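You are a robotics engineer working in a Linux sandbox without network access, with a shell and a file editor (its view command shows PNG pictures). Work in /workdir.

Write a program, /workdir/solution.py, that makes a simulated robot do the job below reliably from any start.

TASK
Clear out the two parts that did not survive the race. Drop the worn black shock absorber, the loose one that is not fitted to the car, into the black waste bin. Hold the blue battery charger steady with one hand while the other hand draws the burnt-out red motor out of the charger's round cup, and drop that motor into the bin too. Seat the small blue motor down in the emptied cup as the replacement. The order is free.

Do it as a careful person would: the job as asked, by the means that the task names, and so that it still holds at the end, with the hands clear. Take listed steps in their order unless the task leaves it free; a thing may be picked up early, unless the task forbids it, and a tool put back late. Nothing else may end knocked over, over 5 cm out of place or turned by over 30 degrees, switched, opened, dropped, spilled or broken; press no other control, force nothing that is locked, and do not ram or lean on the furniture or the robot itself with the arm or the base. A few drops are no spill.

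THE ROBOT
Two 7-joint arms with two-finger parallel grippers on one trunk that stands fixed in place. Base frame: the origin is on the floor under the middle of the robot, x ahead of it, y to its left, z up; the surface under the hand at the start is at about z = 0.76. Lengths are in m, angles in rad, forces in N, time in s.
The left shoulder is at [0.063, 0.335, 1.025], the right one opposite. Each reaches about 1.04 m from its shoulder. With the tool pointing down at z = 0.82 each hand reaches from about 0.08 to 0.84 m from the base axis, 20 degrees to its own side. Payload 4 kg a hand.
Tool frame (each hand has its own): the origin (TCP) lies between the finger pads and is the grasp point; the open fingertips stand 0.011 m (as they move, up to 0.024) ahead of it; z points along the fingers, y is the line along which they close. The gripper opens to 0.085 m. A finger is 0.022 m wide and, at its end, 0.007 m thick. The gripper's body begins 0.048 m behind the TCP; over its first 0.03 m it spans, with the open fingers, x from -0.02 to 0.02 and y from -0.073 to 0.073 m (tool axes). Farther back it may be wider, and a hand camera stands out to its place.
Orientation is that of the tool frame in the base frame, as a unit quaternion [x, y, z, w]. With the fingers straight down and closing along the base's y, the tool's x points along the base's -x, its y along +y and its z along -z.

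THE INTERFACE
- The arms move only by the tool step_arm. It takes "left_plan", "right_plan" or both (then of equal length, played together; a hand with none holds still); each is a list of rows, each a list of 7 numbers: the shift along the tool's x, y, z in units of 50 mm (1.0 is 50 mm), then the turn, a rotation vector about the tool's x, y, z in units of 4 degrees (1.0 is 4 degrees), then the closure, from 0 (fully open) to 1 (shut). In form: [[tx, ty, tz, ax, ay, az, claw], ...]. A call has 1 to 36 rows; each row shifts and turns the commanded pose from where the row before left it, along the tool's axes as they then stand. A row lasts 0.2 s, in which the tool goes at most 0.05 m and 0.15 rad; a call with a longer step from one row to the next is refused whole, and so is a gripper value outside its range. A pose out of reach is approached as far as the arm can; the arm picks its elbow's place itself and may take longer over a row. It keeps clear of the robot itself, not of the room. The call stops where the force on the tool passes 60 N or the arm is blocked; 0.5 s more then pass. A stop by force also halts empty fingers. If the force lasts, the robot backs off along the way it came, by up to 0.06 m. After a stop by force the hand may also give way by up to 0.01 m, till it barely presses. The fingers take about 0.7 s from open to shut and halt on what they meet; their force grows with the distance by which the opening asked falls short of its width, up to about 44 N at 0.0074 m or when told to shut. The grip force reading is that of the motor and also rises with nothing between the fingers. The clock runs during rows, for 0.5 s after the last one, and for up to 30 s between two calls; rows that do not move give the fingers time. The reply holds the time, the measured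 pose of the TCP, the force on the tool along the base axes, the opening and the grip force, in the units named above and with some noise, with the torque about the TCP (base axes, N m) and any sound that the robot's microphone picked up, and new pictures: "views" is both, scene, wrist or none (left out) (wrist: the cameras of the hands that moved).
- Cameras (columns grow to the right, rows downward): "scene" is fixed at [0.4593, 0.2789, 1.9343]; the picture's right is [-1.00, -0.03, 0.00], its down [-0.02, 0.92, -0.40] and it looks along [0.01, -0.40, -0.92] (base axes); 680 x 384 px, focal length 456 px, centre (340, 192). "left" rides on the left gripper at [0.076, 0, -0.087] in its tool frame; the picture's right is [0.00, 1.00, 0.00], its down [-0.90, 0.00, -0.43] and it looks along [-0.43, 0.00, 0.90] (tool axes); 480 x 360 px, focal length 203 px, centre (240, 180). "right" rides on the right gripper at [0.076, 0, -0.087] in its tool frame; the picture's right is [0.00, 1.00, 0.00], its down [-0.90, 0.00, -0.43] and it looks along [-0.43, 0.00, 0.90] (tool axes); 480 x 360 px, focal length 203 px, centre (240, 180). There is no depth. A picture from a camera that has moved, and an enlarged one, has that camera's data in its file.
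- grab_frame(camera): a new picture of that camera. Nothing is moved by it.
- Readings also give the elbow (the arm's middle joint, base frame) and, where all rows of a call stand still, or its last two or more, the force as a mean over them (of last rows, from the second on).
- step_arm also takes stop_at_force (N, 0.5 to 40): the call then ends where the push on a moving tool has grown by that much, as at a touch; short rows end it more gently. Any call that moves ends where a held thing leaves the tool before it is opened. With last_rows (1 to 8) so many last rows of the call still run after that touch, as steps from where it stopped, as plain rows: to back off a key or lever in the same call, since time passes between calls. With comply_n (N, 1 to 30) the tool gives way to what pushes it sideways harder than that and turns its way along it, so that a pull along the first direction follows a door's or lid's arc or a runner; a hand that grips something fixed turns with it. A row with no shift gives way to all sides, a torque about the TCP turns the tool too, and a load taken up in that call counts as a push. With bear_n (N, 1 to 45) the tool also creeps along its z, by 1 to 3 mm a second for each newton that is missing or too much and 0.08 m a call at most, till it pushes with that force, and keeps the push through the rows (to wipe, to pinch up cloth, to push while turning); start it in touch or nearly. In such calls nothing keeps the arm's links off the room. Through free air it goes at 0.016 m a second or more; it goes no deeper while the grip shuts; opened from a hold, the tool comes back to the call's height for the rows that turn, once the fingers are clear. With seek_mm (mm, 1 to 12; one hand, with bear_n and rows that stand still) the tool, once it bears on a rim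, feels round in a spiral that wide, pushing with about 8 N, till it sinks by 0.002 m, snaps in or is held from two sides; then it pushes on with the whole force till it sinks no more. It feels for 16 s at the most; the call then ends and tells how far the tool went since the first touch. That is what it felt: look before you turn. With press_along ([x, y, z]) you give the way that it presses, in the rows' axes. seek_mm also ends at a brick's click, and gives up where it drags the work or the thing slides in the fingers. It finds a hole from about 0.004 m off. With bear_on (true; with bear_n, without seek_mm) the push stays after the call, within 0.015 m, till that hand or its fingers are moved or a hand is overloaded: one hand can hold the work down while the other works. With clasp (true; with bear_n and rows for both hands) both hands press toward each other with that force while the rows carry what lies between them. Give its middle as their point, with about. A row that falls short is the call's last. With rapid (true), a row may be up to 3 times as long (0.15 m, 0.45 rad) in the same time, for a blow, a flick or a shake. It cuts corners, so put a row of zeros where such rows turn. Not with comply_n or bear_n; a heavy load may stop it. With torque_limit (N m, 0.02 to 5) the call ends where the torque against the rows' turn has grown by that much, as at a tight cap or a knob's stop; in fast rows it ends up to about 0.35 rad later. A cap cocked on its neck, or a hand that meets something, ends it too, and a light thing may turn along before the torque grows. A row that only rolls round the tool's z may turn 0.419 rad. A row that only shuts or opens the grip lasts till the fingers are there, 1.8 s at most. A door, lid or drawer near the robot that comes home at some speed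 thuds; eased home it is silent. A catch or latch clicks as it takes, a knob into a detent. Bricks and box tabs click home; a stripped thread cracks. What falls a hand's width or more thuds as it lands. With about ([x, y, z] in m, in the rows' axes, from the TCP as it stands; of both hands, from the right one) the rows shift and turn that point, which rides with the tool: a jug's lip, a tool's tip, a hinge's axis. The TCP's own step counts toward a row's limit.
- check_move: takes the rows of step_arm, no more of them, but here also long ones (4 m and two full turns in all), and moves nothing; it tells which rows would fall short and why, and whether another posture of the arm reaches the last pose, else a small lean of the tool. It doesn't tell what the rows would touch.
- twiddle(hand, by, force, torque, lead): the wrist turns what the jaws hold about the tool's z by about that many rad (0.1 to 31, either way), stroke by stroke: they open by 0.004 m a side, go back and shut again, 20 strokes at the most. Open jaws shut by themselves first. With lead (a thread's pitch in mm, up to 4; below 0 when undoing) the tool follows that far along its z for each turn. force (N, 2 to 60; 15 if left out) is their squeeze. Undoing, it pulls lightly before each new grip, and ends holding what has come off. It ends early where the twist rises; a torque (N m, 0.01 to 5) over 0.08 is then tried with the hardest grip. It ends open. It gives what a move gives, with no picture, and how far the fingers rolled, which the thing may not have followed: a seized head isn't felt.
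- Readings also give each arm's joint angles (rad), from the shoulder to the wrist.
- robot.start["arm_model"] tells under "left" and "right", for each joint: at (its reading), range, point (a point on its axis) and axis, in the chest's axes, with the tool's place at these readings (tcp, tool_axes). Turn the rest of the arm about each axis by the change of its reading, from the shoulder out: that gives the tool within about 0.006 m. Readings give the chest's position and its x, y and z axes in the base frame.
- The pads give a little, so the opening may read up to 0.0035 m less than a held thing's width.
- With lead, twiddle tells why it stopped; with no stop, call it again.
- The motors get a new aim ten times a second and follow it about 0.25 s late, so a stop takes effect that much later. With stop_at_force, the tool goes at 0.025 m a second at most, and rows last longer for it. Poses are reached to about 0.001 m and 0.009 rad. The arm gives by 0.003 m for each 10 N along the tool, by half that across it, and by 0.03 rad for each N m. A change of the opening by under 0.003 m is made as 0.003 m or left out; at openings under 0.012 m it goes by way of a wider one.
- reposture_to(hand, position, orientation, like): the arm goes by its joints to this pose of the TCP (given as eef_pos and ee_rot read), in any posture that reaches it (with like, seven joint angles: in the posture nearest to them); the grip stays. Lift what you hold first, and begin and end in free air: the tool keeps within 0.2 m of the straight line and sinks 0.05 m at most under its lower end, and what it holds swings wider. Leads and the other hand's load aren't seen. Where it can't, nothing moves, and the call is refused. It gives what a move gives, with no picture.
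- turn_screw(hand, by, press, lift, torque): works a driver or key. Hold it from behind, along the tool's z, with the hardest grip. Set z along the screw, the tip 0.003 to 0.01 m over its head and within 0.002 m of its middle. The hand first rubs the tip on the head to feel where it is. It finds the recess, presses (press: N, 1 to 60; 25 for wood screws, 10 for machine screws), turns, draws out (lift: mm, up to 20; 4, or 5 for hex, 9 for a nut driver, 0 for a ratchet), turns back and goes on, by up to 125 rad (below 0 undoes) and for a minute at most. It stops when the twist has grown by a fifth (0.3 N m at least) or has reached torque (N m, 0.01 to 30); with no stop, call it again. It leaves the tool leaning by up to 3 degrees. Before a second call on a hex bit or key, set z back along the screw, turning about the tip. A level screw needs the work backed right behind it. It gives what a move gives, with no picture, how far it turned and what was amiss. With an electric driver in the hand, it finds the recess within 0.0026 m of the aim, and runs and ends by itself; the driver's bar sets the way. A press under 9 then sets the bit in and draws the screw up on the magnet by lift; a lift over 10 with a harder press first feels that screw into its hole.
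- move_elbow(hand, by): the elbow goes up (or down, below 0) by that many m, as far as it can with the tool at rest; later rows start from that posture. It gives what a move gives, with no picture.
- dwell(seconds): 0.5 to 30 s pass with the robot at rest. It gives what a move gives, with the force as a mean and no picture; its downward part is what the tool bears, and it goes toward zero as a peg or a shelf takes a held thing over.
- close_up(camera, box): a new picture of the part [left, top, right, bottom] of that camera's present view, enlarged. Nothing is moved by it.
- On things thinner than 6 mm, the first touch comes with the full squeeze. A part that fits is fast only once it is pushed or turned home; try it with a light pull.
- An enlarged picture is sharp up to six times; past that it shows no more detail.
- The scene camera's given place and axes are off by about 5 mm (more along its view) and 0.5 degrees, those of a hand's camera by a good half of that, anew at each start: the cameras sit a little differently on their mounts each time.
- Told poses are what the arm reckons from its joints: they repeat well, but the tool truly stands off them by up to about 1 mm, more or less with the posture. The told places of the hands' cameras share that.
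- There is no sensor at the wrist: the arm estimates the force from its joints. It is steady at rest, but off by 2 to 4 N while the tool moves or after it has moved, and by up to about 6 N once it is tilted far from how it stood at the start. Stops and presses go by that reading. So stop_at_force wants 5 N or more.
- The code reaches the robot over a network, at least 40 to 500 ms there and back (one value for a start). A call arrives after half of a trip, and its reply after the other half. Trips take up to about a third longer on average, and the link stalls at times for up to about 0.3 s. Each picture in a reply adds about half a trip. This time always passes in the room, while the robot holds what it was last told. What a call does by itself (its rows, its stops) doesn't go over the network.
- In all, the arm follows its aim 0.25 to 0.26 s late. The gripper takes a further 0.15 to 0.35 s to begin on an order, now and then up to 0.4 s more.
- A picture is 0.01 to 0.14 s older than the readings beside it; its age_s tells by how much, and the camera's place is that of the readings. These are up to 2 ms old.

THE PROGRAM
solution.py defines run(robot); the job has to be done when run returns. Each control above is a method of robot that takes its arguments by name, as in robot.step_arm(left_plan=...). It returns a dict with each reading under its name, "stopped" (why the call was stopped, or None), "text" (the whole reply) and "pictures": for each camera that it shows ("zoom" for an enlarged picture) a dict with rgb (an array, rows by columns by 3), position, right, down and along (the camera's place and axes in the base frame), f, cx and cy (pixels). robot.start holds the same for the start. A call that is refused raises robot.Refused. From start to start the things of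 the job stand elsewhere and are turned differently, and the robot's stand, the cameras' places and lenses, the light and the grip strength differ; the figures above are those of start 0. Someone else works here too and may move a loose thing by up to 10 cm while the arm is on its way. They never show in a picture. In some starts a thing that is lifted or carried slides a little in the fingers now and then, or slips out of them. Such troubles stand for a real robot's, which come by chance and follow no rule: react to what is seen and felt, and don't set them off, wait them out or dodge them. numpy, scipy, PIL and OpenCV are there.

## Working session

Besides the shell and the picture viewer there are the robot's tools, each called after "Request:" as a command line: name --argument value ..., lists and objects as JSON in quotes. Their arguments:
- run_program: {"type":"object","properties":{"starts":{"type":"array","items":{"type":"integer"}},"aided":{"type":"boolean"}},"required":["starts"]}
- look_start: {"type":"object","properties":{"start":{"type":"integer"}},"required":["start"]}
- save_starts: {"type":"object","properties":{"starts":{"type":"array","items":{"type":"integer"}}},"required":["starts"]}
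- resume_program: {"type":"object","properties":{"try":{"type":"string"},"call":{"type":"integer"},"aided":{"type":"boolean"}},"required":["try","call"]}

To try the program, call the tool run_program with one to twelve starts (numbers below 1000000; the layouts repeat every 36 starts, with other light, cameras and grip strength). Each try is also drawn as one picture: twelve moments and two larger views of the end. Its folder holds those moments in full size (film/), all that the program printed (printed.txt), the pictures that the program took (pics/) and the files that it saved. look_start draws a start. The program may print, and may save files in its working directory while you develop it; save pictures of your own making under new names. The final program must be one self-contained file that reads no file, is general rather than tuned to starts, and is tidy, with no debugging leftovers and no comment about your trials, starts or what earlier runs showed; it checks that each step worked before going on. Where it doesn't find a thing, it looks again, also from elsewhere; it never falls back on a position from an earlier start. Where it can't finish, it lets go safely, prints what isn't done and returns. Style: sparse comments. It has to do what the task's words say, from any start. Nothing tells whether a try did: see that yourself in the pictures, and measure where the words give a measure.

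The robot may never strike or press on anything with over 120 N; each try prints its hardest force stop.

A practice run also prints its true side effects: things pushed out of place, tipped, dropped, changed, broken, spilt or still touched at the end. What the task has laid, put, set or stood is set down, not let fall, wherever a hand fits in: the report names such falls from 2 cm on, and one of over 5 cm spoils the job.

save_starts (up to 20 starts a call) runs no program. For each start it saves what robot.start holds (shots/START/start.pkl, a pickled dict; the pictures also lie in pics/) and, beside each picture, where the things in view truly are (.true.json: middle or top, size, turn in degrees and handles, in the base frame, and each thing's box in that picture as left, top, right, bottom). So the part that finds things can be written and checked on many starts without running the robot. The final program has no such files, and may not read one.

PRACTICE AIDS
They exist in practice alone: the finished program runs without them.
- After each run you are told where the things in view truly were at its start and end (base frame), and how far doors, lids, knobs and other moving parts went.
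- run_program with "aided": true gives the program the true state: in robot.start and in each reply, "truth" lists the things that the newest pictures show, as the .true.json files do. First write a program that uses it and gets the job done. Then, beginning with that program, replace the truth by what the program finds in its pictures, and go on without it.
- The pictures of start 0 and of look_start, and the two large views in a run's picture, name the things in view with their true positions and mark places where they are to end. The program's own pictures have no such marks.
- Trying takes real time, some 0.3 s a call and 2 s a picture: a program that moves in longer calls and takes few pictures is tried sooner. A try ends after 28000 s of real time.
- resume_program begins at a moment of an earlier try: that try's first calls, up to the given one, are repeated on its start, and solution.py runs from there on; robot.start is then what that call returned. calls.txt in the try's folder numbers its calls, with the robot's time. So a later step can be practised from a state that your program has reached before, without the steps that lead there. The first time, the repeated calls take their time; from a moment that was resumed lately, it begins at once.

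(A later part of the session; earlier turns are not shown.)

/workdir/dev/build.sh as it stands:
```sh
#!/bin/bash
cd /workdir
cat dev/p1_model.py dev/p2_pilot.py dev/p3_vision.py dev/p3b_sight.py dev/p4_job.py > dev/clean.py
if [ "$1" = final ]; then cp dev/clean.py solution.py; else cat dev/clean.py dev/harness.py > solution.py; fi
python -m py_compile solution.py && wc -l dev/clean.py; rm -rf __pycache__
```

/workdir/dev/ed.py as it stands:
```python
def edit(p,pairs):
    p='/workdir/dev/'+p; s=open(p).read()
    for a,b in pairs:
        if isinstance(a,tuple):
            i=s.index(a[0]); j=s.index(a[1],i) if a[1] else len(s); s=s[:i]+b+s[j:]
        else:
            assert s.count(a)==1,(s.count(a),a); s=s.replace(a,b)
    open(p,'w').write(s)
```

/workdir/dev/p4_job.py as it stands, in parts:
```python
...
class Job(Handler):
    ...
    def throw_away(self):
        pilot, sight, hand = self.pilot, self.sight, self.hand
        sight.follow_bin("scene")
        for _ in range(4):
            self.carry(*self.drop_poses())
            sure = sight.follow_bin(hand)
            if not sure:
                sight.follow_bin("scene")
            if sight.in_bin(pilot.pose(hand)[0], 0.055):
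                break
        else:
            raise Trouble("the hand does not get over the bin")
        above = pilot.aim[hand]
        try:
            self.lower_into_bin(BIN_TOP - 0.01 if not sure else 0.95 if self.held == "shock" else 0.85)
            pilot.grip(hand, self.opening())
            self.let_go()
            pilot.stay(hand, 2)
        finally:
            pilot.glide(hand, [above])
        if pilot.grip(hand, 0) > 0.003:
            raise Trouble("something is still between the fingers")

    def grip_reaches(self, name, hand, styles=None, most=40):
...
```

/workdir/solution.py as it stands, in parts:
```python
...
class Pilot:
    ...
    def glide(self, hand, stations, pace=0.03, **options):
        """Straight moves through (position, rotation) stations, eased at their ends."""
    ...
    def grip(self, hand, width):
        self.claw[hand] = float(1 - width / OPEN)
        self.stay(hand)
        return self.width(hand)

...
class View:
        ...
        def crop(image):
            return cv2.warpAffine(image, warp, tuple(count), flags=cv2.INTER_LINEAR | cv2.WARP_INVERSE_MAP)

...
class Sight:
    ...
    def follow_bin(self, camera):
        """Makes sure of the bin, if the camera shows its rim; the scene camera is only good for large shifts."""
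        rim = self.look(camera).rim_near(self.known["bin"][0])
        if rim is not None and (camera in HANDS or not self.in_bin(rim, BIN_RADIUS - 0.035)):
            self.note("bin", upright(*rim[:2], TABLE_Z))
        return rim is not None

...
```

```bash
cd /workdir/dev; cat > /tmp/e1.py <<'E'
from ed import edit
edit('p4_job.py',[("""            pilot.glide(hand, [above])
        if pilot.grip(hand, 0) > 0.003:
""","""            pilot.glide(hand, [above])
        sight.follow_bin(hand)  # the fall may have shifted it
        if pilot.grip(hand, 0) > 0.003:
""")])
E
PYTHONPATH=. python /tmp/e1.py; cd ..; cp solution.py /tmp/prev.py; dev/build.sh final; diff /tmp/prev.py solution.py; python -c "
print([36*(2000+137*i)+1+3*i for i in range(12)])
print([36*(5000+211*i)+2+3*i for i in range(12)])
print([36*(9000+173*i)+3*i for i in range(12)])"
```

```text
1854 dev/clean.py
1576a1577
>         sight.follow_bin(hand)  # the fall may have shifted it
[72001, 76936, 81871, 86806, 91741, 96676, 101611, 106546, 111481, 116416, 121351, 126286]
[180002, 187601, 195200, 202799, 210398, 217997, 225596, 233195, 240794, 248393, 255992, 263591]
[324000, 330231, 336462, 342693, 348924, 355155, 361386, 367617, 373848, 380079, 386310, 392541]
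```

Request:
run_program --starts '[72001,76936,81871,86806,91741,96676,101611,106546,111481,116416,121351,126286]'

```text
start 72001: the program ran to its end; ended at 174 s after 94 calls; force stops 0; side effects: none; picture: runs/036_start72001/film.png
truly, at the start (base frame, m): shock absorber middle [0.834, -0.078, 0.781], turned -90.0 degrees; waste bin middle [0.324, -0.133, 0.895], turned 13.0 degrees; battery charger middle [0.605, 0.164, 0.79], turned 3.0 degrees; electric motor middle [0.661, 0.145, 0.829], turned 3.0 degrees; electric motor middle [0.796, 0.13, 0.8], turned 3.0 degrees; charger motor cup top [0.661, 0.145, 0.802], turned 3.0 degrees
truly, at the end (base frame, m): shock absorber middle [0.275, -0.07, 0.771], turned 39.0 degrees; waste bin middle [0.324, -0.134, 0.895], turned 14.0 degrees; battery charger middle [0.605, 0.164, 0.79], turned 3.0 degrees; electric motor middle [0.304, -0.179, 0.782], turned -26.0 degrees; electric motor middle [0.661, 0.145, 0.829], turned 3.0 degrees; charger motor cup top [0.661, 0.145, 0.802], turned 3.0 degrees; front right car wheel middle [0.656, -0.177, 0.793], turned to -0.0 degrees (shut 0.0, open 360.0); front suspension arm middle [0.651, -0.212, 0.782], turned to -0.0 degrees (shut 0.0, open 6.0); shocks drawer middle [0.93, 0.513, 0.935], slid to 0.0 (shut 0.0, open 0.125); upper washers drawer middle [0.93, 0.319, 1.008], slid to 0.0 (shut 0.0, open 0.125); lower wheel nuts drawer middle [0.93, 0.416, 0.935], slid to 0.0 (shut 0.0, open 0.125); sponge middle [0.59, 0.38, 0.776]; pit towel middle [0.65, 0.578, 0.761], its own corners [[0.532, 0.668, 0.763], [0.527, 0.499, 0.761], [0.764, 0.493, 0.761], [0.768, 0.662, 0.761]], 100% lying open; front suspension arm middle [0.645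, -0.291, 0.782], turned to -0.0 degrees (shut 0.0, open 6.0); front left car wheel middle [0.644, -0.326, 0.793], turned to -0.0 degrees (shut 0.0, open 360.0)
truly, parts that move: front right car wheel turns from 0 (shut) to 360 (open) degrees: -0 at the start, -0 to -0 on the way, -0 at the end; motor shaft turns from 0 (shut) to 360 (open) degrees: 0 at the start, -0.3 to 0 on the way, -0 at the end; charger mode dial turns from 0 (shut) to 120 (open) degrees: 0 at the start, 0 to 0 on the way, 0 at the end; charger start key slides from 0 (shut) to 2 (open) mm: -0 at the start, -0 to -0 on the way, -0 at the end; motor shaft turns from 0 (shut) to 360 (open) degrees: -0 at the start, -0 to -0 on the way, -0 at the end; motor shaft turns from 0 (shut) to 360 (open) degrees: 0 at the start, 0 to 0 on the way, 0 at the end; motor shaft turns from 0 (shut) to 360 (open) degrees: -0 at the start, -0 to -0 on the way, -0 at the end; motor shaft turns from 0 (shut) to 360 (open) degrees: 0 at the start, 0 to 0 on the way, 0 at the end
Done: the shock absorber and the red motor are in the bin, and the blue motor is in the cup.

start 76936: the program ran to its end; ended at 191 s after 99 calls; force stops 0; side effects: none; picture: runs/036_start76936/film.png
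truly, at the start (base frame, m): shock absorber middle [0.884, -0.078, 0.781], turned -90.0 degrees; waste bin middle [0.354, -0.206, 0.895], turned 104.0 degrees; battery charger middle [0.685, 0.027, 0.79], turned 9.0 degrees; electric motor middle [0.743, 0.014, 0.829], turned 9.0 degrees; electric motor middle [0.99, 0.169, 0.8], turned -31.0 degrees; charger motor cup top [0.743, 0.014, 0.802], turned 9.0 degrees
truly, at the end (base frame, m): waste bin middle [0.353, -0.208, 0.895], turned 105.0 degrees; battery charger middle [0.685, 0.027, 0.79], turned 9.0 degrees; electric motor middle [0.366, -0.255, 0.782], turned 169.0 degrees; electric motor middle [0.742, 0.015, 0.829], turned -36.0 degrees; charger motor cup top [0.743, 0.014, 0.802], turned 9.0 degrees; motor shaft middle [0.742, 0.015, 0.836], turned to -0.0 degrees (shut 0.0, open 360.0); charger mode dial middle [0.649, -0.034, 0.81], turned to 0.0 degrees (shut 0.0, open 120.0); charger start key middle [0.699, -0.026, 0.802], slid to -0.0 (shut 0.0, open 0.002)
truly, parts that move: lower washers drawer slides from 0 (shut) to 125 (open) mm: 0 at the start, 0 to 0 on the way, 0 at the end; motor shaft turns from 0 (shut) to 360 (open) degrees: 0 at the start, -0.5 to 0 on the way, -0 at the end; motor shaft turns from 0 (shut) to 360 (open) degrees: 0 at the start, 0 to 0 on the way, 0 at the end; motor shaft turns from 0 (shut) to 360 (open) degrees: -0 at the start, -0 to -0 on the way, -0 at the end; charger mode dial turns from 0 (shut) to 120 (open) degrees: 0 at the start, 0 to 0 on the way, 0 at the end; charger start key slides from 0 (shut) to 2 (open) mm: -0 at the start, -0 to -0 on the way, -0 at the end; front right car wheel turns from 0 (shut) to 360 (open) degrees: -0 at the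 start, -0 to -0 on the way, -0 at the end; front suspension arm turns from 0 (shut) to 6 (open) degrees: -0 at the start, -0 to -0 on the way, -0 at the end
Done: the shock absorber and the red motor are in the bin, and the blue motor is in the cup.

start 81871: the program ran to its end; ended at 199 s after 98 calls; force stops 0; side effects: none; picture: runs/036_start81871/film.png
truly, at the start (base frame, m): shock absorber middle [0.884, -0.028, 0.781], turned -90.0 degrees; waste bin middle [0.442, -0.132, 0.895], turned 141.0 degrees; battery charger middle [0.669, 0.129, 0.79], turned 179.0 degrees; electric motor middle [0.614, 0.151, 0.829], turned 179.0 degrees; electric motor middle [0.902, 0.224, 0.8], turned 92.0 degrees; charger motor cup top [0.614, 0.151, 0.802], turned 179.0 degrees; kitchen scale tare button middle [0.284, -0.555, 0.779], slid to -0.0 (shut 0.0, open 0.002)
truly, at the end (base frame, m): shock absorber middle [0.403, -0.169, 0.771], turned -138.0 degrees; waste bin middle [0.442, -0.132, 0.895], turned 141.0 degrees; battery charger middle [0.669, 0.129, 0.79], turned 179.0 degrees; electric motor middle [0.449, -0.094, 0.791], turned 179.0 degrees; electric motor middle [0.615, 0.151, 0.829], turned 91.0 degrees; charger motor cup top [0.614, 0.151, 0.802], turned 179.0 degrees; motor shaft middle [0.615, 0.151, 0.836], turned to 0.0 degrees (shut 0.0, open 360.0); charger start key middle [0.665, 0.184, 0.802], slid to -0.0 (shut 0.0, open 0.002); charger mode dial middle [0.715, 0.182, 0.81], turned to 0.0 degrees (shut 0.0, open 120.0); spray bottle trigger middle [0.885, -0.472, 0.985], turned to -0.0 degrees (shut 0.0, open 20.0); charger plug middle [0.632, -0.014, 0.781], turned -89.0 degrees; battery charger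 cord middle [0.561, 0.006, 0.78]
truly, parts that move: kitchen scale tare button slides from 0 (shut) to 2 (open) mm: -0 at the start, -0 to -0 on the way, -0 at the end; front left car wheel turns from 0 (shut) to 360 (open) degrees: -0 at the start, -0 to -0 on the way, -0 at the end; front suspension arm turns from 0 (shut) to 6 (open) degrees: -0 at the start, -0 to -0 on the way, -0 at the end; front right car wheel turns from 0 (shut) to 360 (open) degrees: -0 at the start, -0 to -0 on the way, -0 at the end; front suspension arm turns from 0 (shut) to 6 (open) degrees: -0 at the start, -0 to -0 on the way, -0 at the end; front suspension arm turns from 0 (shut) to 6 (open) degrees: -0 at the start, -0 to -0 on the way, -0 at the end; spur gear turns from 0 (shut) to 360 (open) degrees: -0 at the start, -0 to -0 on the way, -0 at the end; charger mode dial turns from 0 (shut) to 120 (open) degrees: 0 at the start, 0 to 0 on the way, 0 at the end
Done: the shock absorber and the red motor are in the bin, and the blue motor is in the cup.

start 86806: the program ran to its end; ended at 173 s after 97 calls; force stops 0; side effects: none; picture: runs/036_start86806/film.png
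truly, at the start (base frame, m): shock absorber middle [0.834, -0.078, 0.781], turned -90.0 degrees; waste bin middle [0.402, -0.286, 0.895], turned 89.0 degrees; battery charger middle [0.606, 0.071, 0.79], turned -149.0 degrees; electric motor middle [0.548, 0.061, 0.829], turned -149.0 degrees; electric motor middle [0.781, -0.026, 0.8], turned -4.0 degrees; charger motor cup top [0.548, 0.061, 0.802], turned -149.0 degrees
truly, at the end (base frame, m): shock absorber middle [0.356, -0.282, 0.772], turned 140.0 degrees; waste bin middle [0.401, -0.287, 0.895], turned 88.0 degrees; battery charger middle [0.606, 0.071, 0.79], turned -149.0 degrees; electric motor middle [0.386, -0.336, 0.782], turned 134.0 degrees; electric motor middle [0.549, 0.061, 0.829], turned -9.0 degrees; charger motor cup top [0.548, 0.061, 0.802], turned -149.0 degrees; motor shaft middle [0.549, 0.061, 0.836], turned to 0.0 degrees (shut 0.0, open 360.0); charger mode dial middle [0.616, 0.14, 0.81], turned to 0.0 degrees (shut 0.0, open 120.0); charger start key middle [0.573, 0.115, 0.802], slid to -0.0 (shut 0.0, open 0.002); front right car wheel middle [0.656, -0.177, 0.793], turned to -0.0 degrees (shut 0.0, open 360.0); front suspension arm middle [0.651, -0.212, 0.782], turned to -0.0 degrees (shut 0.0, open 6.0); upper washers drawer middle [0.93, 0.319, 1.008], slid to 0.0 (shut 0.0, open 0.125); battery charger cord middle [0.697, 0.006, 0.794]; front suspension arm middle [0.645, -0.291, 0.782], turned to -0.0 degrees (shut 0.0, open 6.0); front left car wheel middle [0.644, -0.326, 0.793], turned to -0.0 degrees (shut 0.0, open 360.0)
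truly, parts that move: charger mode dial turns from 0 (shut) to 120 (open) degrees: 0 at the start, 0 to 0 on the way, 0 at the end; motor shaft turns from 0 (shut) to 360 (open) degrees: 0 at the start, 0 to 8.4 on the way, 0 at the end; charger start key slides from 0 (shut) to 2 (open) mm: -0 at the start, -0 to -0 on the way, -0 at the end; motor shaft turns from 0 (shut) to 360 (open) degrees: 0 at the start, 0 to 0 on the way, 0 at the end; motor shaft turns from 0 (shut) to 360 (open) degrees: 0 at the start, 0 to 0 on the way, 0 at the end; front suspension arm turns from 0 (shut) to 6 (open) degrees: -0 at the start, -0 to -0 on the way, -0 at the end; front right car wheel turns from 0 (shut) to 360 (open) degrees: -0 at the start, -0 to -0 on the way, -0 at the end; right steering hub turns from -18 (shut) to 18 (open) degrees: -0 at the start, -0 to -0 on the way, -0 at the end
Done: the shock absorber and the red motor are in the bin, and the blue motor is in the cup.

start 91741: the program ran to its end; ended at 161 s after 96 calls; force stops 0; side effects: none; picture: runs/036_start91741/film.png
truly, at the start (base frame, m): shock absorber middle [0.834, -0.128, 0.781], turned -90.0 degrees; waste bin middle [0.329, -0.308, 0.895], turned 93.0 degrees; battery charger middle [0.595, 0.059, 0.79], turned -124.0 degrees; electric motor middle [0.546, 0.026, 0.829], turned -124.0 degrees; electric motor middle [0.854, 0.147, 0.8], turned 147.0 degrees; charger motor cup top [0.546, 0.026, 0.802], turned -124.0 degrees
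truly, at the end (base frame, m): waste bin middle [0.328, -0.31, 0.895], turned 93.0 degrees; battery charger middle [0.595, 0.059, 0.79], turned -124.0 degrees; electric motor middle [0.547, 0.026, 0.829], turned 142.0 degrees; charger motor cup top [0.546, 0.026, 0.802], turned -124.0 degrees; motor shaft middle [0.547, 0.026, 0.836], turned to -0.0 degrees (shut 0.0, open 360.0); charger mode dial middle [0.576, 0.127, 0.81], turned to 0.0 degrees (shut 0.0, open 120.0); charger start key middle [0.547, 0.086, 0.802], slid to -0.0 (shut 0.0, open 0.002); upper washers drawer middle [0.93, 0.269, 1.008], slid to 0.0 (shut 0.0, open 0.125); spray bottle trigger middle [0.835, -0.572, 0.985], turned to -0.0 degrees (shut 0.0, open 20.0); battery pack middle [0.505, -0.62, 0.771], turned -94.0 degrees; oil bottle cap middle [0.755, -0.58, 0.863], turned -90.0 degrees; battery pack middle [0.575, -0.61, 0.771], turned -87.0 degrees; lower washers drawer middle [0.93, 0.269, 0.935], slid to 0.0 (shut 0.0, open 0.125); upper wheel nuts drawer middle [0.93, 0.366, 1.008], slid to 0.0 (shut 0.0, open 0.125)
truly, parts that move: lower washers drawer slides from 0 (shut) to 125 (open) mm: 0 at the start, 0 to 0 on the way, 0 at the end; motor shaft turns from 0 (shut) to 360 (open) degrees: 0 at the start, 0 to 2.1 on the way, -0 at the end; charger mode dial turns from 0 (shut) to 120 (open) degrees: 0 at the start, 0 to 0 on the way, 0 at the end; charger start key slides from 0 (shut) to 2 (open) mm: -0 at the start, -0 to -0 on the way, -0 at the end; motor shaft turns from 0 (shut) to 360 (open) degrees: -0 at the start, -0 to -0 on the way, -0 at the end; motor shaft turns from 0 (shut) to 360 (open) degrees: 0 at the start, 0 to 0 on the way, 0 at the end; front right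 car wheel turns from 0 (shut) to 360 (open) degrees: -0 at the start, -0 to -0 on the way, -0 at the end; spray bottle trigger turns from 0 (shut) to 20 (open) degrees: -0 at the start, -0 to -0 on the way, -0 at the end
Done: the shock absorber and the red motor are in the bin, and the blue motor is in the cup.

start 96676: the program ran to its end; ended at 230 s after 143 calls; force stops 0; side effects: none; picture: runs/036_start96676/film.png
truly, at the start (base frame, m): shock absorber middle [0.834, -0.028, 0.781], turned -90.0 degrees; waste bin middle [0.364, 0.039, 0.895], turned -58.0 degrees; battery charger middle [0.65, 0.18, 0.79], turned -90.0 degrees; electric motor middle [0.628, 0.125, 0.829], turned -90.0 degrees; electric motor middle [0.893, 0.214, 0.8], turned 24.0 degrees; charger motor cup top [0.628, 0.125, 0.802], turned -90.0 degrees
truly, at the end (base frame, m): waste bin middle [0.363, 0.037, 0.895], turned -58.0 degrees; battery charger middle [0.65, 0.18, 0.79], turned -90.0 degrees; electric motor middle [0.629, 0.125, 0.829], turned 69.0 degrees; charger motor cup top [0.628, 0.125, 0.802], turned -90.0 degrees
truly, parts that move: motor shaft turns from 0 (shut) to 360 (open) degrees: 0 at the start, -2.1 to 0 on the way, -0 at the end; motor shaft turns from 0 (shut) to 360 (open) degrees: 0 at the start, 0 to 0 on the way, 0 at the end; motor shaft turns from 0 (shut) to 360 (open) degrees: 0 at the start, 0 to 0 on the way, 0 at the end; charger mode dial turns from 0 (shut) to 120 (open) degrees: 0 at the start, 0 to 0 on the way, 0 at the end; charger start key slides from 0 (shut) to 2 (open) mm: -0 at the start, -0 to -0 on the way, -0 at the end; lower washers drawer slides from 0 (shut) to 125 (open) mm: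 0 at the start, 0 to 0 on the way, 0 at the end; upper bearings drawer slides from 0 (shut) to 125 (open) mm: 0 at the start, 0 to 0 on the way, 0 at the end; front right car wheel turns from 0 (shut) to 360 (open) degrees: -0 at the start, -0 to -0 on the way, -0 at the end
Done: the shock absorber and the red motor are in the bin, and the blue motor is in the cup.

start 101611: the program ran to its end; ended at 226 s after 122 calls; force stops 0; side effects: none; picture: runs/036_start101611/film.png
truly, at the start (base frame, m): shock absorber middle [0.834, -0.028, 0.781], turned -90.0 degrees; waste bin middle [0.413, -0.165, 0.895], turned -25.0 degrees; battery charger middle [0.462, 0.202, 0.79], turned 159.0 degrees; electric motor middle [0.419, 0.242, 0.829], turned 159.0 degrees; electric motor middle [0.937, 0.249, 0.8], turned -1.0 degrees; charger motor cup top [0.419, 0.242, 0.802], turned 159.0 degrees
truly, at the end (base frame, m): shock absorber middle [0.418, -0.181, 0.771], turned -87.0 degrees; waste bin middle [0.413, -0.165, 0.895], turned -25.0 degrees; battery charger middle [0.462, 0.202, 0.79], turned 159.0 degrees; electric motor middle [0.442, -0.228, 0.782], turned 136.0 degrees; electric motor middle [0.42, 0.242, 0.829], turned 49.0 degrees; spray bottle trigger middle [0.835, -0.472, 0.985], turned to -0.0 degrees (shut 0.0, open 20.0); charger mode dial middle [0.524, 0.236, 0.81], turned to 0.0 degrees (shut 0.0, open 120.0); motor shaft middle [0.42, 0.242, 0.836], turned to -0.0 degrees (shut 0.0, open 360.0); charger start key middle [0.477, 0.255, 0.802], slid to -0.0 (shut 0.0, open 0.002)
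truly, parts that move: charger mode dial turns from 0 (shut) to 120 (open) degrees: 0 at the start, 0 to 0 on the way, 0 at the end; charger start key slides from 0 (shut) to 2 (open) mm: -0 at the start, -0 to -0 on the way, -0 at the end; upper washers drawer slides from 0 (shut) to 125 (open) mm: 0 at the start, 0 to 0 on the way, 0 at the end; lower washers drawer slides from 0 (shut) to 125 (open) mm: 0 at the start, 0 to 0 on the way, 0 at the end; upper bearings drawer slides from 0 (shut) to 125 (open) mm: 0 at the start, 0 to 0 on the way, 0 at the end; upper spur gears drawer slides from 0 (shut) to 125 (open) mm: 0 at the start, 0 to 0 on the way, 0 at the end; shocks drawer slides from 0 (shut) to 125 (open) mm: 0 at the start, 0 to 0 on the way, 0 at the end; front right car wheel turns from 0 (shut) to 360 (open) degrees: -0 at the start, -0 to -0 on the way, -0 at the end
Done: the shock absorber and the red motor are in the bin, and the blue motor is in the cup.

start 106546: the program ran to its end; ended at 186 s after 113 calls; force stops 0; side effects: none; picture: runs/036_start106546/film.png
truly, at the start (base frame, m): shock absorber middle [0.834, -0.078, 0.781], turned -90.0 degrees; waste bin middle [0.399, -0.192, 0.895], turned -129.0 degrees; battery charger middle [0.408, 0.152, 0.79], turned -111.0 degrees; electric motor middle [0.368, 0.108, 0.829], turned -111.0 degrees; electric motor middle [0.959, 0.187, 0.8], turned 106.0 degrees; charger motor cup top [0.368, 0.108, 0.802], turned -111.0 degrees; charger mode dial middle [0.374, 0.213, 0.81], turned to 0.0 degrees (shut 0.0, open 120.0); charger start key middle [0.355, 0.167, 0.802], slid to -0.0 (shut 0.0, open 0.002)
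truly, at the end (base frame, m): shock absorber middle [0.412, -0.195, 0.771], turned -78.0 degrees; waste bin middle [0.399, -0.192, 0.895], turned -129.0 degrees; battery charger middle [0.408, 0.152, 0.79], turned -111.0 degrees; electric motor middle [0.365, -0.197, 0.782], turned -123.0 degrees; electric motor middle [0.369, 0.109, 0.829], turned 160.0 degrees; charger motor cup top [0.368, 0.108, 0.802], turned -111.0 degrees; front right car wheel middle [0.656, -0.177, 0.793], turned to -0.0 degrees (shut 0.0, open 360.0); motor shaft middle [0.369, 0.108, 0.836], turned to 0.0 degrees (shut 0.0, open 360.0); front suspension arm middle [0.651, -0.212, 0.782], turned to -0.0 degrees (shut 0.0, open 6.0); upper washers drawer middle [0.93, 0.319, 1.008], slid to 0.0 (shut 0.0, open 0.125); charger plug middle [0.474, 0.01, 0.781], turned -91.0 degrees; front suspension arm middle [0.645, -0.291, 0.782], turned to -0.0 degrees (shut 0.0, open 6.0)
truly, parts that move: charger mode dial turns from 0 (shut) to 120 (open) degrees: 0 at the start, 0 to 0 on the way, 0 at the end; charger start key slides from 0 (shut) to 2 (open) mm: -0 at the start, -0 to -0 on the way, -0 at the end; motor shaft turns from 0 (shut) to 360 (open) degrees: -0 at the start, -0 to -0 on the way, 0 at the end; front right car wheel turns from 0 (shut) to 360 (open) degrees: -0 at the start, -0 to -0 on the way, -0 at the end; front suspension arm turns from 0 (shut) to 6 (open) degrees: -0 at the start, -0 to -0 on the way, -0 at the end; front left car wheel turns from 0 (shut) to 360 (open) degrees: -0 at the start, -0 to -0 on the way, -0 at the end; rear right car wheel turns from 0 (shut) to 360 (open) degrees: -0 at the start, -0 to -0 on the way, -0 at the end; right steering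 hub turns from -18 (shut) to 18 (open) degrees: -0 at the start, -0 to -0 on the way, -0 at the end
Done: the shock absorber and the red motor are in the bin, and the blue motor is in the cup.

start 111481: the program ran to its end; ended at 197 s after 113 calls; force stops 0; side effects: none; picture: runs/036_start111481/film.png
truly, at the start (base frame, m): shock absorber middle [0.834, -0.078, 0.781], turned -90.0 degrees; waste bin middle [0.3, -0.217, 0.895], turned -152.0 degrees; battery charger middle [0.603, 0.134, 0.79], turned -57.0 degrees; electric motor middle [0.615, 0.076, 0.829], turned -57.0 degrees; electric motor middle [0.778, 0.133, 0.8], turned -169.0 degrees; charger motor cup top [0.615, 0.076, 0.802], turned -57.0 degrees
truly, at the end (base frame, m): waste bin middle [0.3, -0.218, 0.895], turned -152.0 degrees; battery charger middle [0.603, 0.134, 0.79], turned -57.0 degrees; electric motor middle [0.615, 0.077, 0.829], turned -164.0 degrees; charger motor cup top [0.615, 0.076, 0.802], turned -57.0 degrees; spray bottle trigger middle [0.835, -0.522, 0.985], turned to -0.0 degrees (shut 0.0, open 20.0); motor shaft middle [0.615, 0.077, 0.836], turned to -0.0 degrees (shut 0.0, open 360.0); oil bottle cap middle [0.755, -0.53, 0.863], turned -90.0 degrees; charger mode dial middle [0.533, 0.142, 0.81], turned to 0.0 degrees (shut 0.0, open 120.0); charger start key middle [0.56, 0.1, 0.802], slid to -0.0 (shut 0.0, open 0.002); measuring cup middle [0.67, -0.525, 0.79], turned -90.0 degrees; battery pack middle [0.575, -0.56, 0.771], turned -87.0 degrees; shock oil bottle middle [0.755, -0.53, 0.814], turned -90.0 degrees; battery pack middle [0.505, -0.57, 0.771], turned -94.0 degrees; battery charger cord middle [0.745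, 0.061, 0.79]; spray bottle middle [0.872, -0.522, 0.895], turned 0.0 degrees
truly, parts that move: motor shaft turns from 0 (shut) to 360 (open) degrees: 0 at the start, -0.7 to 0 on the way, -0 at the end; lower washers drawer slides from 0 (shut) to 125 (open) mm: 0 at the start, 0 to 0 on the way, 0 at the end; upper washers drawer slides from 0 (shut) to 125 (open) mm: 0 at the start, 0 to 0 on the way, 0 at the end; upper bearings drawer slides from 0 (shut) to 125 (open) mm: 0 at the start, 0 to 0 on the way, 0 at the end; lower bearings drawer slides from 0 (shut) to 125 (open) mm: 0 at the start, 0 to 0 on the way, 0 at the end; charger mode dial turns from 0 (shut) to 120 (open) degrees: 0 at the start, 0 to 0 on the way, 0 at the end; charger start key slides from 0 (shut) to 2 (open) mm: -0 at the start, -0 to -0 on the way, -0 at the end; motor shaft turns from 0 (shut) to 360 (open) degrees: 0 at the start, 0 to 0 on the way, 0 at the end
Done: the shock absorber and the red motor are in the bin, and the blue motor is in the cup.

start 116416: the program ran to its end; ended at 196 s after 110 calls; force stops 0; side effects: none; picture: runs/036_start116416/film.png
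truly, at the start (base frame, m): shock absorber middle [0.834, -0.028, 0.781], turned -90.0 degrees; waste bin middle [0.396, -0.2, 0.895], turned 155.0 degrees; battery charger middle [0.524, 0.212, 0.79], turned 167.0 degrees; electric motor middle [0.475, 0.245, 0.829], turned 167.0 degrees; electric motor middle [0.866, 0.258, 0.8], turned 92.0 degrees; charger motor cup top [0.475, 0.245, 0.802], turned 167.0 degrees
truly, at the end (base frame, m): shock absorber middle [0.414, -0.238, 0.771], turned 130.0 degrees; waste bin middle [0.396, -0.199, 0.895], turned 155.0 degrees; battery charger middle [0.524, 0.212, 0.79], turned 167.0 degrees; electric motor middle [0.391, -0.147, 0.782], turned -177.0 degrees; electric motor middle [0.475, 0.244, 0.829], turned 104.0 degrees; motor shaft middle [0.475, 0.244, 0.836], turned to 0.0 degrees (shut 0.0, open 360.0); charger mode dial middle [0.58, 0.255, 0.81], turned to 0.0 degrees (shut 0.0, open 120.0); charger start key middle [0.531, 0.267, 0.802], slid to -0.0 (shut 0.0, open 0.002); charger plug middle [0.473, 0.08, 0.781], turned -90.0 degrees
truly, parts that move: charger mode dial turns from 0 (shut) to 120 (open) degrees: 0 at the start, 0 to 0 on the way, 0 at the end; upper washers drawer slides from 0 (shut) to 125 (open) mm: 0 at the start, 0 to 0 on the way, 0 at the end; upper wheel nuts drawer slides from 0 (shut) to 125 (open) mm: 0 at the start, 0 to 0 on the way, 0 at the end; lower washers drawer slides from 0 (shut) to 125 (open) mm: 0 at the start, 0 to 0 on the way, 0 at the end; lower wheel nuts drawer slides from 0 (shut) to 125 (open) mm: 0 at the start, 0 to 0 on the way, 0 at the end; drive pins drawer slides from 0 (shut) to 125 (open) mm: 0 at the start, 0 to 0 on the way, 0 at the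 end; upper bearings drawer slides from 0 (shut) to 125 (open) mm: 0 at the start, 0 to 0 on the way, 0 at the end; shocks drawer slides from 0 (shut) to 125 (open) mm: 0 at the start, 0 to 0 on the way, 0 at the end
Done: the shock absorber and the red motor are in the bin, and the blue motor is in the cup.

start 121351: the program ran to its end; ended at 162 s after 91 calls; force stops 0; side effects: none; picture: runs/036_start121351/film.png
truly, at the start (base frame, m): shock absorber middle [0.834, -0.078, 0.781], turned -90.0 degrees; waste bin middle [0.324, -0.195, 0.895], turned 140.0 degrees; battery charger middle [0.519, 0.089, 0.79], turned -16.0 degrees; electric motor middle [0.566, 0.053, 0.829], turned -16.0 degrees; electric motor middle [0.792, 0.198, 0.8], turned 63.0 degrees; charger motor cup top [0.566, 0.053, 0.802], turned -16.0 degrees; charger mode dial middle [0.461, 0.049, 0.81], turned to 0.0 degrees (shut 0.0, open 120.0)
truly, at the end (base frame, m): waste bin middle [0.324, -0.196, 0.895], turned 140.0 degrees; battery charger middle [0.519, 0.089, 0.79], turned -16.0 degrees; electric motor middle [0.565, 0.053, 0.829], turned 64.0 degrees; charger motor cup top [0.566, 0.053, 0.802], turned -16.0 degrees; spray bottle trigger middle [0.835, -0.522, 0.985], turned to -0.0 degrees (shut 0.0, open 20.0); oil bottle cap middle [0.755, -0.53, 0.863], turned -90.0 degrees; motor shaft middle [0.565, 0.053, 0.836], turned to -0.0 degrees (shut 0.0, open 360.0); charger mode dial middle [0.461, 0.049, 0.81], turned to 0.0 degrees (shut 0.0, open 120.0); charger start key middle [0.509, 0.035, 0.802], slid to -0.0 (shut 0.0, open 0.002); measuring cup middle [0.67, -0.525, 0.79], turned -90.0 degrees; battery charger cord middle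 [0.694, 0.096, 0.789]; upper washers drawer middle [0.93, 0.319, 1.008], slid to 0.0 (shut 0.0, open 0.125); shock oil bottle middle [0.755, -0.53, 0.814], turned -90.0 degrees; battery pack middle [0.575, -0.56, 0.771], turned -87.0 degrees; battery pack middle [0.505, -0.57, 0.771], turned -94.0 degrees; spray bottle middle [0.872, -0.522, 0.895], turned 0.0 degrees
truly, parts that move: charger mode dial turns from 0 (shut) to 120 (open) degrees: 0 at the start, 0 to 0 on the way, 0 at the end; motor shaft turns from 0 (shut) to 360 (open) degrees: 0 at the start, 0 to 0.3 on the way, -0 at the end; charger start key slides from 0 (shut) to 2 (open) mm: -0 at the start, -0 to -0 on the way, -0 at the end; front right car wheel turns from 0 (shut) to 360 (open) degrees: -0 at the start, -0 to -0 on the way, -0 at the end; right steering hub turns from -18 (shut) to 18 (open) degrees: -0 at the start, -0 to -0 on the way, -0 at the end; motor shaft turns from 0 (shut) to 360 (open) degrees: 0 at the start, 0 to 0 on the way, 0 at the end; motor shaft turns from 0 (shut) to 360 (open) degrees: 0 at the start, 0 to 0 on the way, 0 at the end; front suspension arm turns from 0 (shut) to 6 (open) degrees: -0 at the start, -0 to -0 on the way, -0 at the end
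Done: the shock absorber and the red motor are in the bin, and the blue motor is in the cup.

start 126286: the program ran to its end; ended at 185 s after 100 calls; force stops 0; side effects: none; picture: runs/036_start126286/film.png
truly, at the start (base frame, m): shock absorber middle [0.834, -0.078, 0.781], turned -90.0 degrees; waste bin middle [0.356, -0.283, 0.895], turned 163.0 degrees; battery charger middle [0.554, 0.081, 0.79], turned 148.0 degrees; electric motor middle [0.519, 0.128, 0.829], turned 148.0 degrees; electric motor middle [0.874, 0.122, 0.8], turned -179.0 degrees; charger motor cup top [0.519, 0.128, 0.802], turned 148.0 degrees
truly, at the end (base frame, m): shock absorber middle [0.388, -0.285, 0.772], turned -52.0 degrees; waste bin middle [0.356, -0.283, 0.895], turned 163.0 degrees; battery charger middle [0.554, 0.081, 0.79], turned 149.0 degrees; electric motor middle [0.355, -0.289, 0.791], turned -177.0 degrees; electric motor middle [0.519, 0.127, 0.829], turned 176.0 degrees; charger motor cup top [0.519, 0.128, 0.802], turned 149.0 degrees; motor shaft middle [0.519, 0.127, 0.836], turned to 0.0 degrees (shut 0.0, open 360.0); charger mode dial middle [0.621, 0.103, 0.81], turned to 0.0 degrees (shut 0.0, open 120.0); charger start key middle [0.579, 0.13, 0.802], slid to -0.0 (shut 0.0, open 0.002); upper washers drawer middle [0.93, 0.319, 1.008], slid to 0.0 (shut 0.0, open 0.125)
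truly, parts that move: charger mode dial turns from 0 (shut) to 120 (open) degrees: 0 at the start, 0 to 0 on the way, 0 at the end; lower washers drawer slides from 0 (shut) to 125 (open) mm: 0 at the start, 0 to 0 on the way, 0 at the end; motor shaft turns from 0 (shut) to 360 (open) degrees: -0 at the start, -0 to -0 on the way, 0 at the end; charger start key slides from 0 (shut) to 2 (open) mm: -0 at the start, -0 to -0 on the way, -0 at the end; front right car wheel turns from 0 (shut) to 360 (open) degrees: -0 at the start, -0 to -0 on the way, -0 at the end; motor shaft turns from 0 (shut) to 360 (open) degrees: -0 at the start, -0 to -0 on the way, -0 at the end; motor shaft turns from 0 (shut) to 360 (open) degrees: -0 at the start, -0 to -0 on the way, -0 at the end; right steering hub turns from -18 (shut) to 18 (open) degrees: -0 at the start, -0 to -0 on the way, -0 at the end
Done: the shock absorber and the red motor are in the bin, and the blue motor is in the cup.
```

```bash
cd /workdir/runs; cmp ../solution.py 036_start72001/solution.py && echo same_file; cat > /workdir/dev/binviews.py <<'E'
"""Per run: the last hand picture over the bin (cropped to its floor) and the last hand picture of all."""
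import sys, glob, json, numpy as np
from PIL import Image, ImageDraw
tiles=[]
for d in sys.argv[2:]:
    fs=[f for f in sorted(glob.glob(d+'/pics/*.png')) if 'zoom' not in f and 'scene' not in f][4:]
    over=[f for f in fs if (np.asarray(Image.open(f).convert('L'))[40:220,150:330]<60).mean()>0.8]
    a=Image.open(over[-1]).convert('RGB').point(lambda v:int(255*(v/255)**0.6)).crop((140,70,340,270)).resize((300,300),Image.LANCZOS)
    b=Image.open(fs[-1]).convert('RGB').crop((90,30,390,330))
    for im,f in ((a,over[-1]),(b,fs[-1])):
        ImageDraw.Draw(im).text((3,3),d.split('start')[-1]+' '+f.split('/')[-1],fill=(255,255,0)); tiles.append(im)
W=6
sheet=Image.new('RGB',(W*300,(len(tiles)+W-1)//W*300))
for i,im in enumerate(tiles): sheet.paste(im,(i%W*300,i//W*300))
sheet.save(sys.argv[1])
E
python /workdir/dev/binviews.py /workdir/v/bin036.png $(ls -d 036_* | sort -t t -k3 -n); for d in 036_*; do echo $d dwell=$(grep -c dwell $d/calls.txt) calls=$(wc -l < $d/calls.txt); done
```

```text
same_file
036_start101611 dwell=1 calls=122
036_start106546 dwell=0 calls=113
036_start111481 dwell=1 calls=113
036_start116416 dwell=0 calls=109
036_start121351 dwell=0 calls=91
036_start126286 dwell=0 calls=100
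036_start72001 dwell=0 calls=94
036_start76936 dwell=0 calls=99
036_start81871 dwell=0 calls=98
036_start86806 dwell=0 calls=97
036_start91741 dwell=0 calls=96
036_start96676 dwell=2 calls=143
```

View /workdir/v/bin036.png

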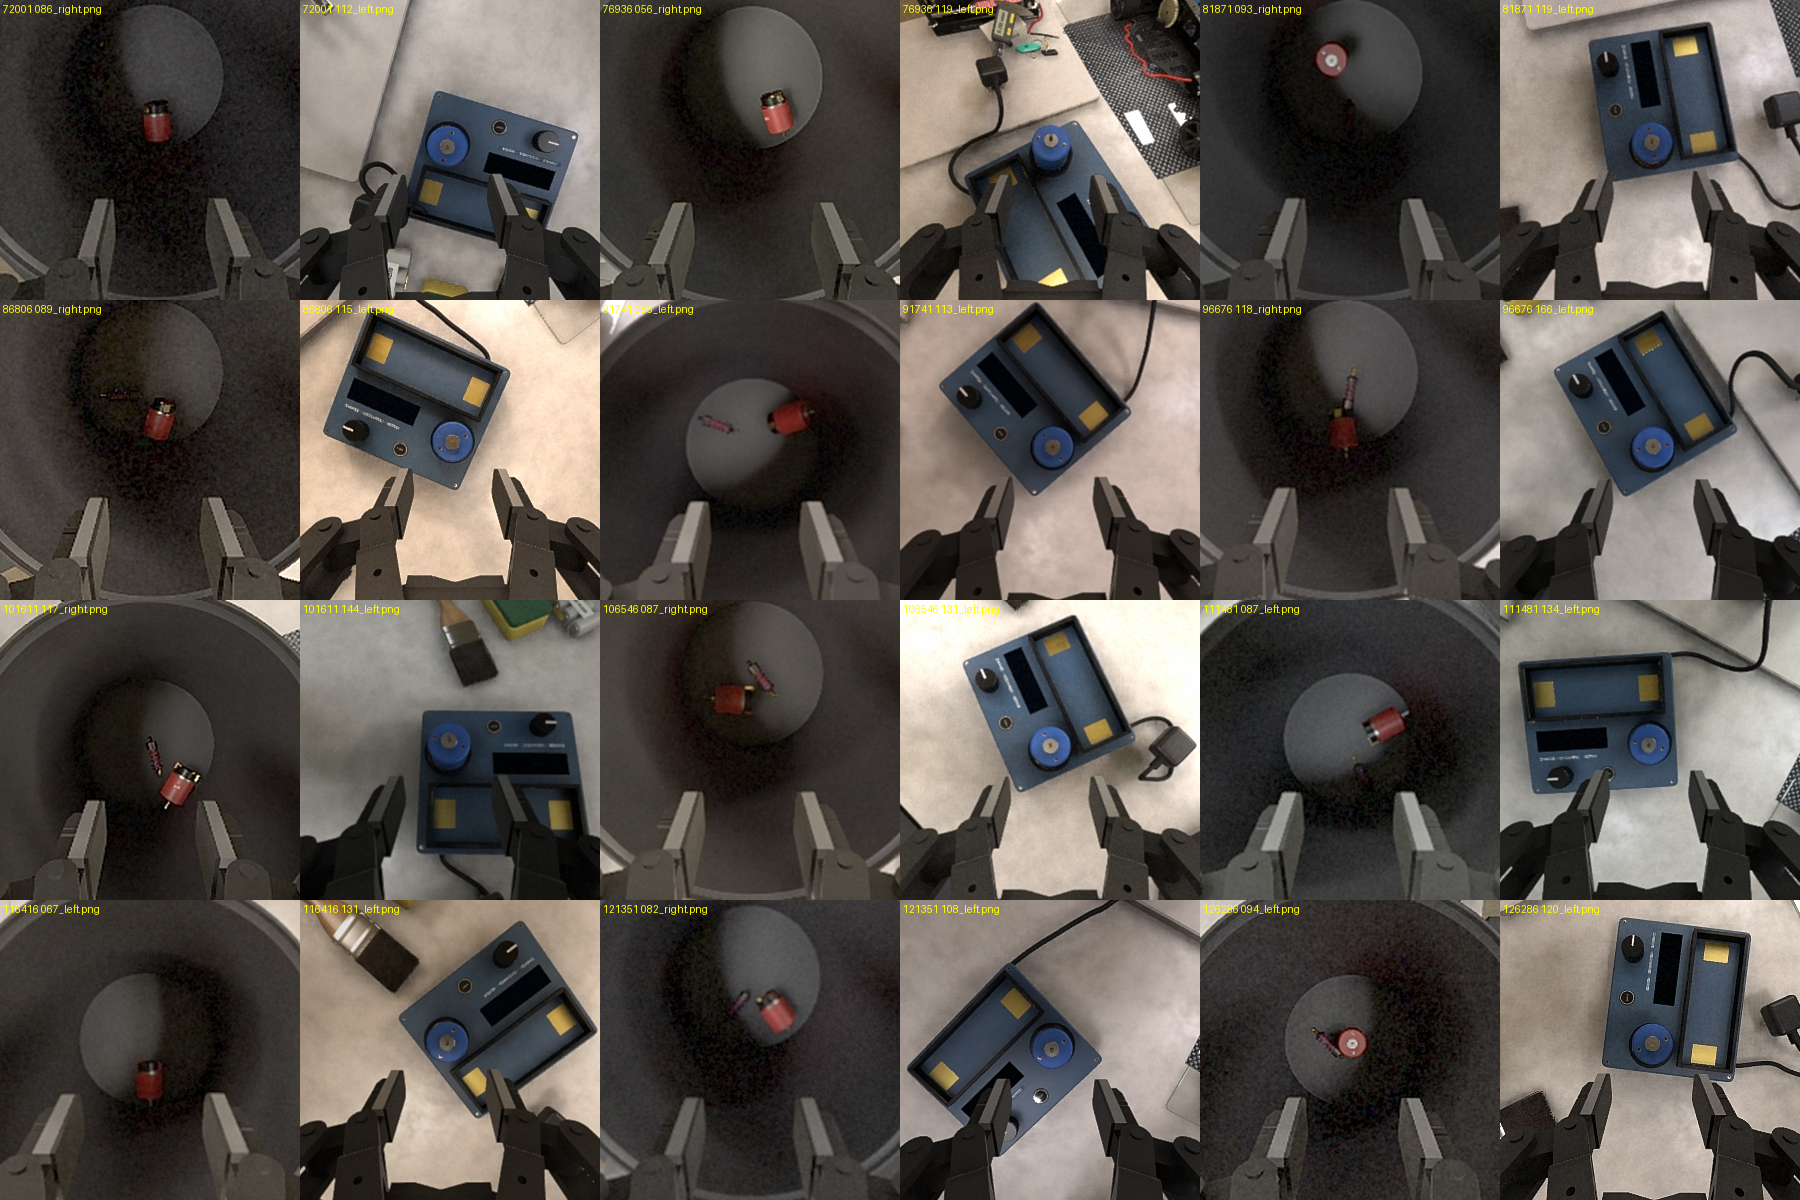

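```bash
cd /workdir/runs; ls 036_start76936/pics/*.png | xargs -n1 basename | grep -v zoom | tr '\n' ' '; python - <<'E'
from PIL import Image, ImageDraw
import glob
fs=[f for f in sorted(glob.glob('036_start76936/pics/*.png')) if 'zoom' not in f]
k=max(i for i,f in enumerate(fs) if 'scene' in f and int(f.split('/')[-1][:3])<100)
sel=fs[k-1:k+4]+['036_start111481/pics/087_left.png']
sheet=Image.new('RGB',(3*600,2*450))
for i,f in enumerate(sel):
    im=Image.open(f).convert('RGB').point(lambda v:int(255*(v/255)**0.55)).resize((600,450),Image.LANCZOS)
    ImageDraw.Draw(im).text((3,3),f,fill=(255,255,0)); sheet.paste(im,(i%3*600,i//3*450))
sheet.save('/workdir/v/c76936.png')
E
```

```text
000_left.png 000_right.png 000_scene.png 001_scene.png 002_left.png 003_right.png 008_left.png 015_left.png 018_left.png 021_left.png 031_right.png 035_right.png 037_right.png 046_scene.png 050_right.png 056_right.png 059_scene.png 061_right.png 068_left.png 074_left.png 076_left.png 081_scene.png 087_left.png 093_left.png 100_left.png 103_left.png 106_left.png 112_left.png 114_scene.png 119_left.png 
```

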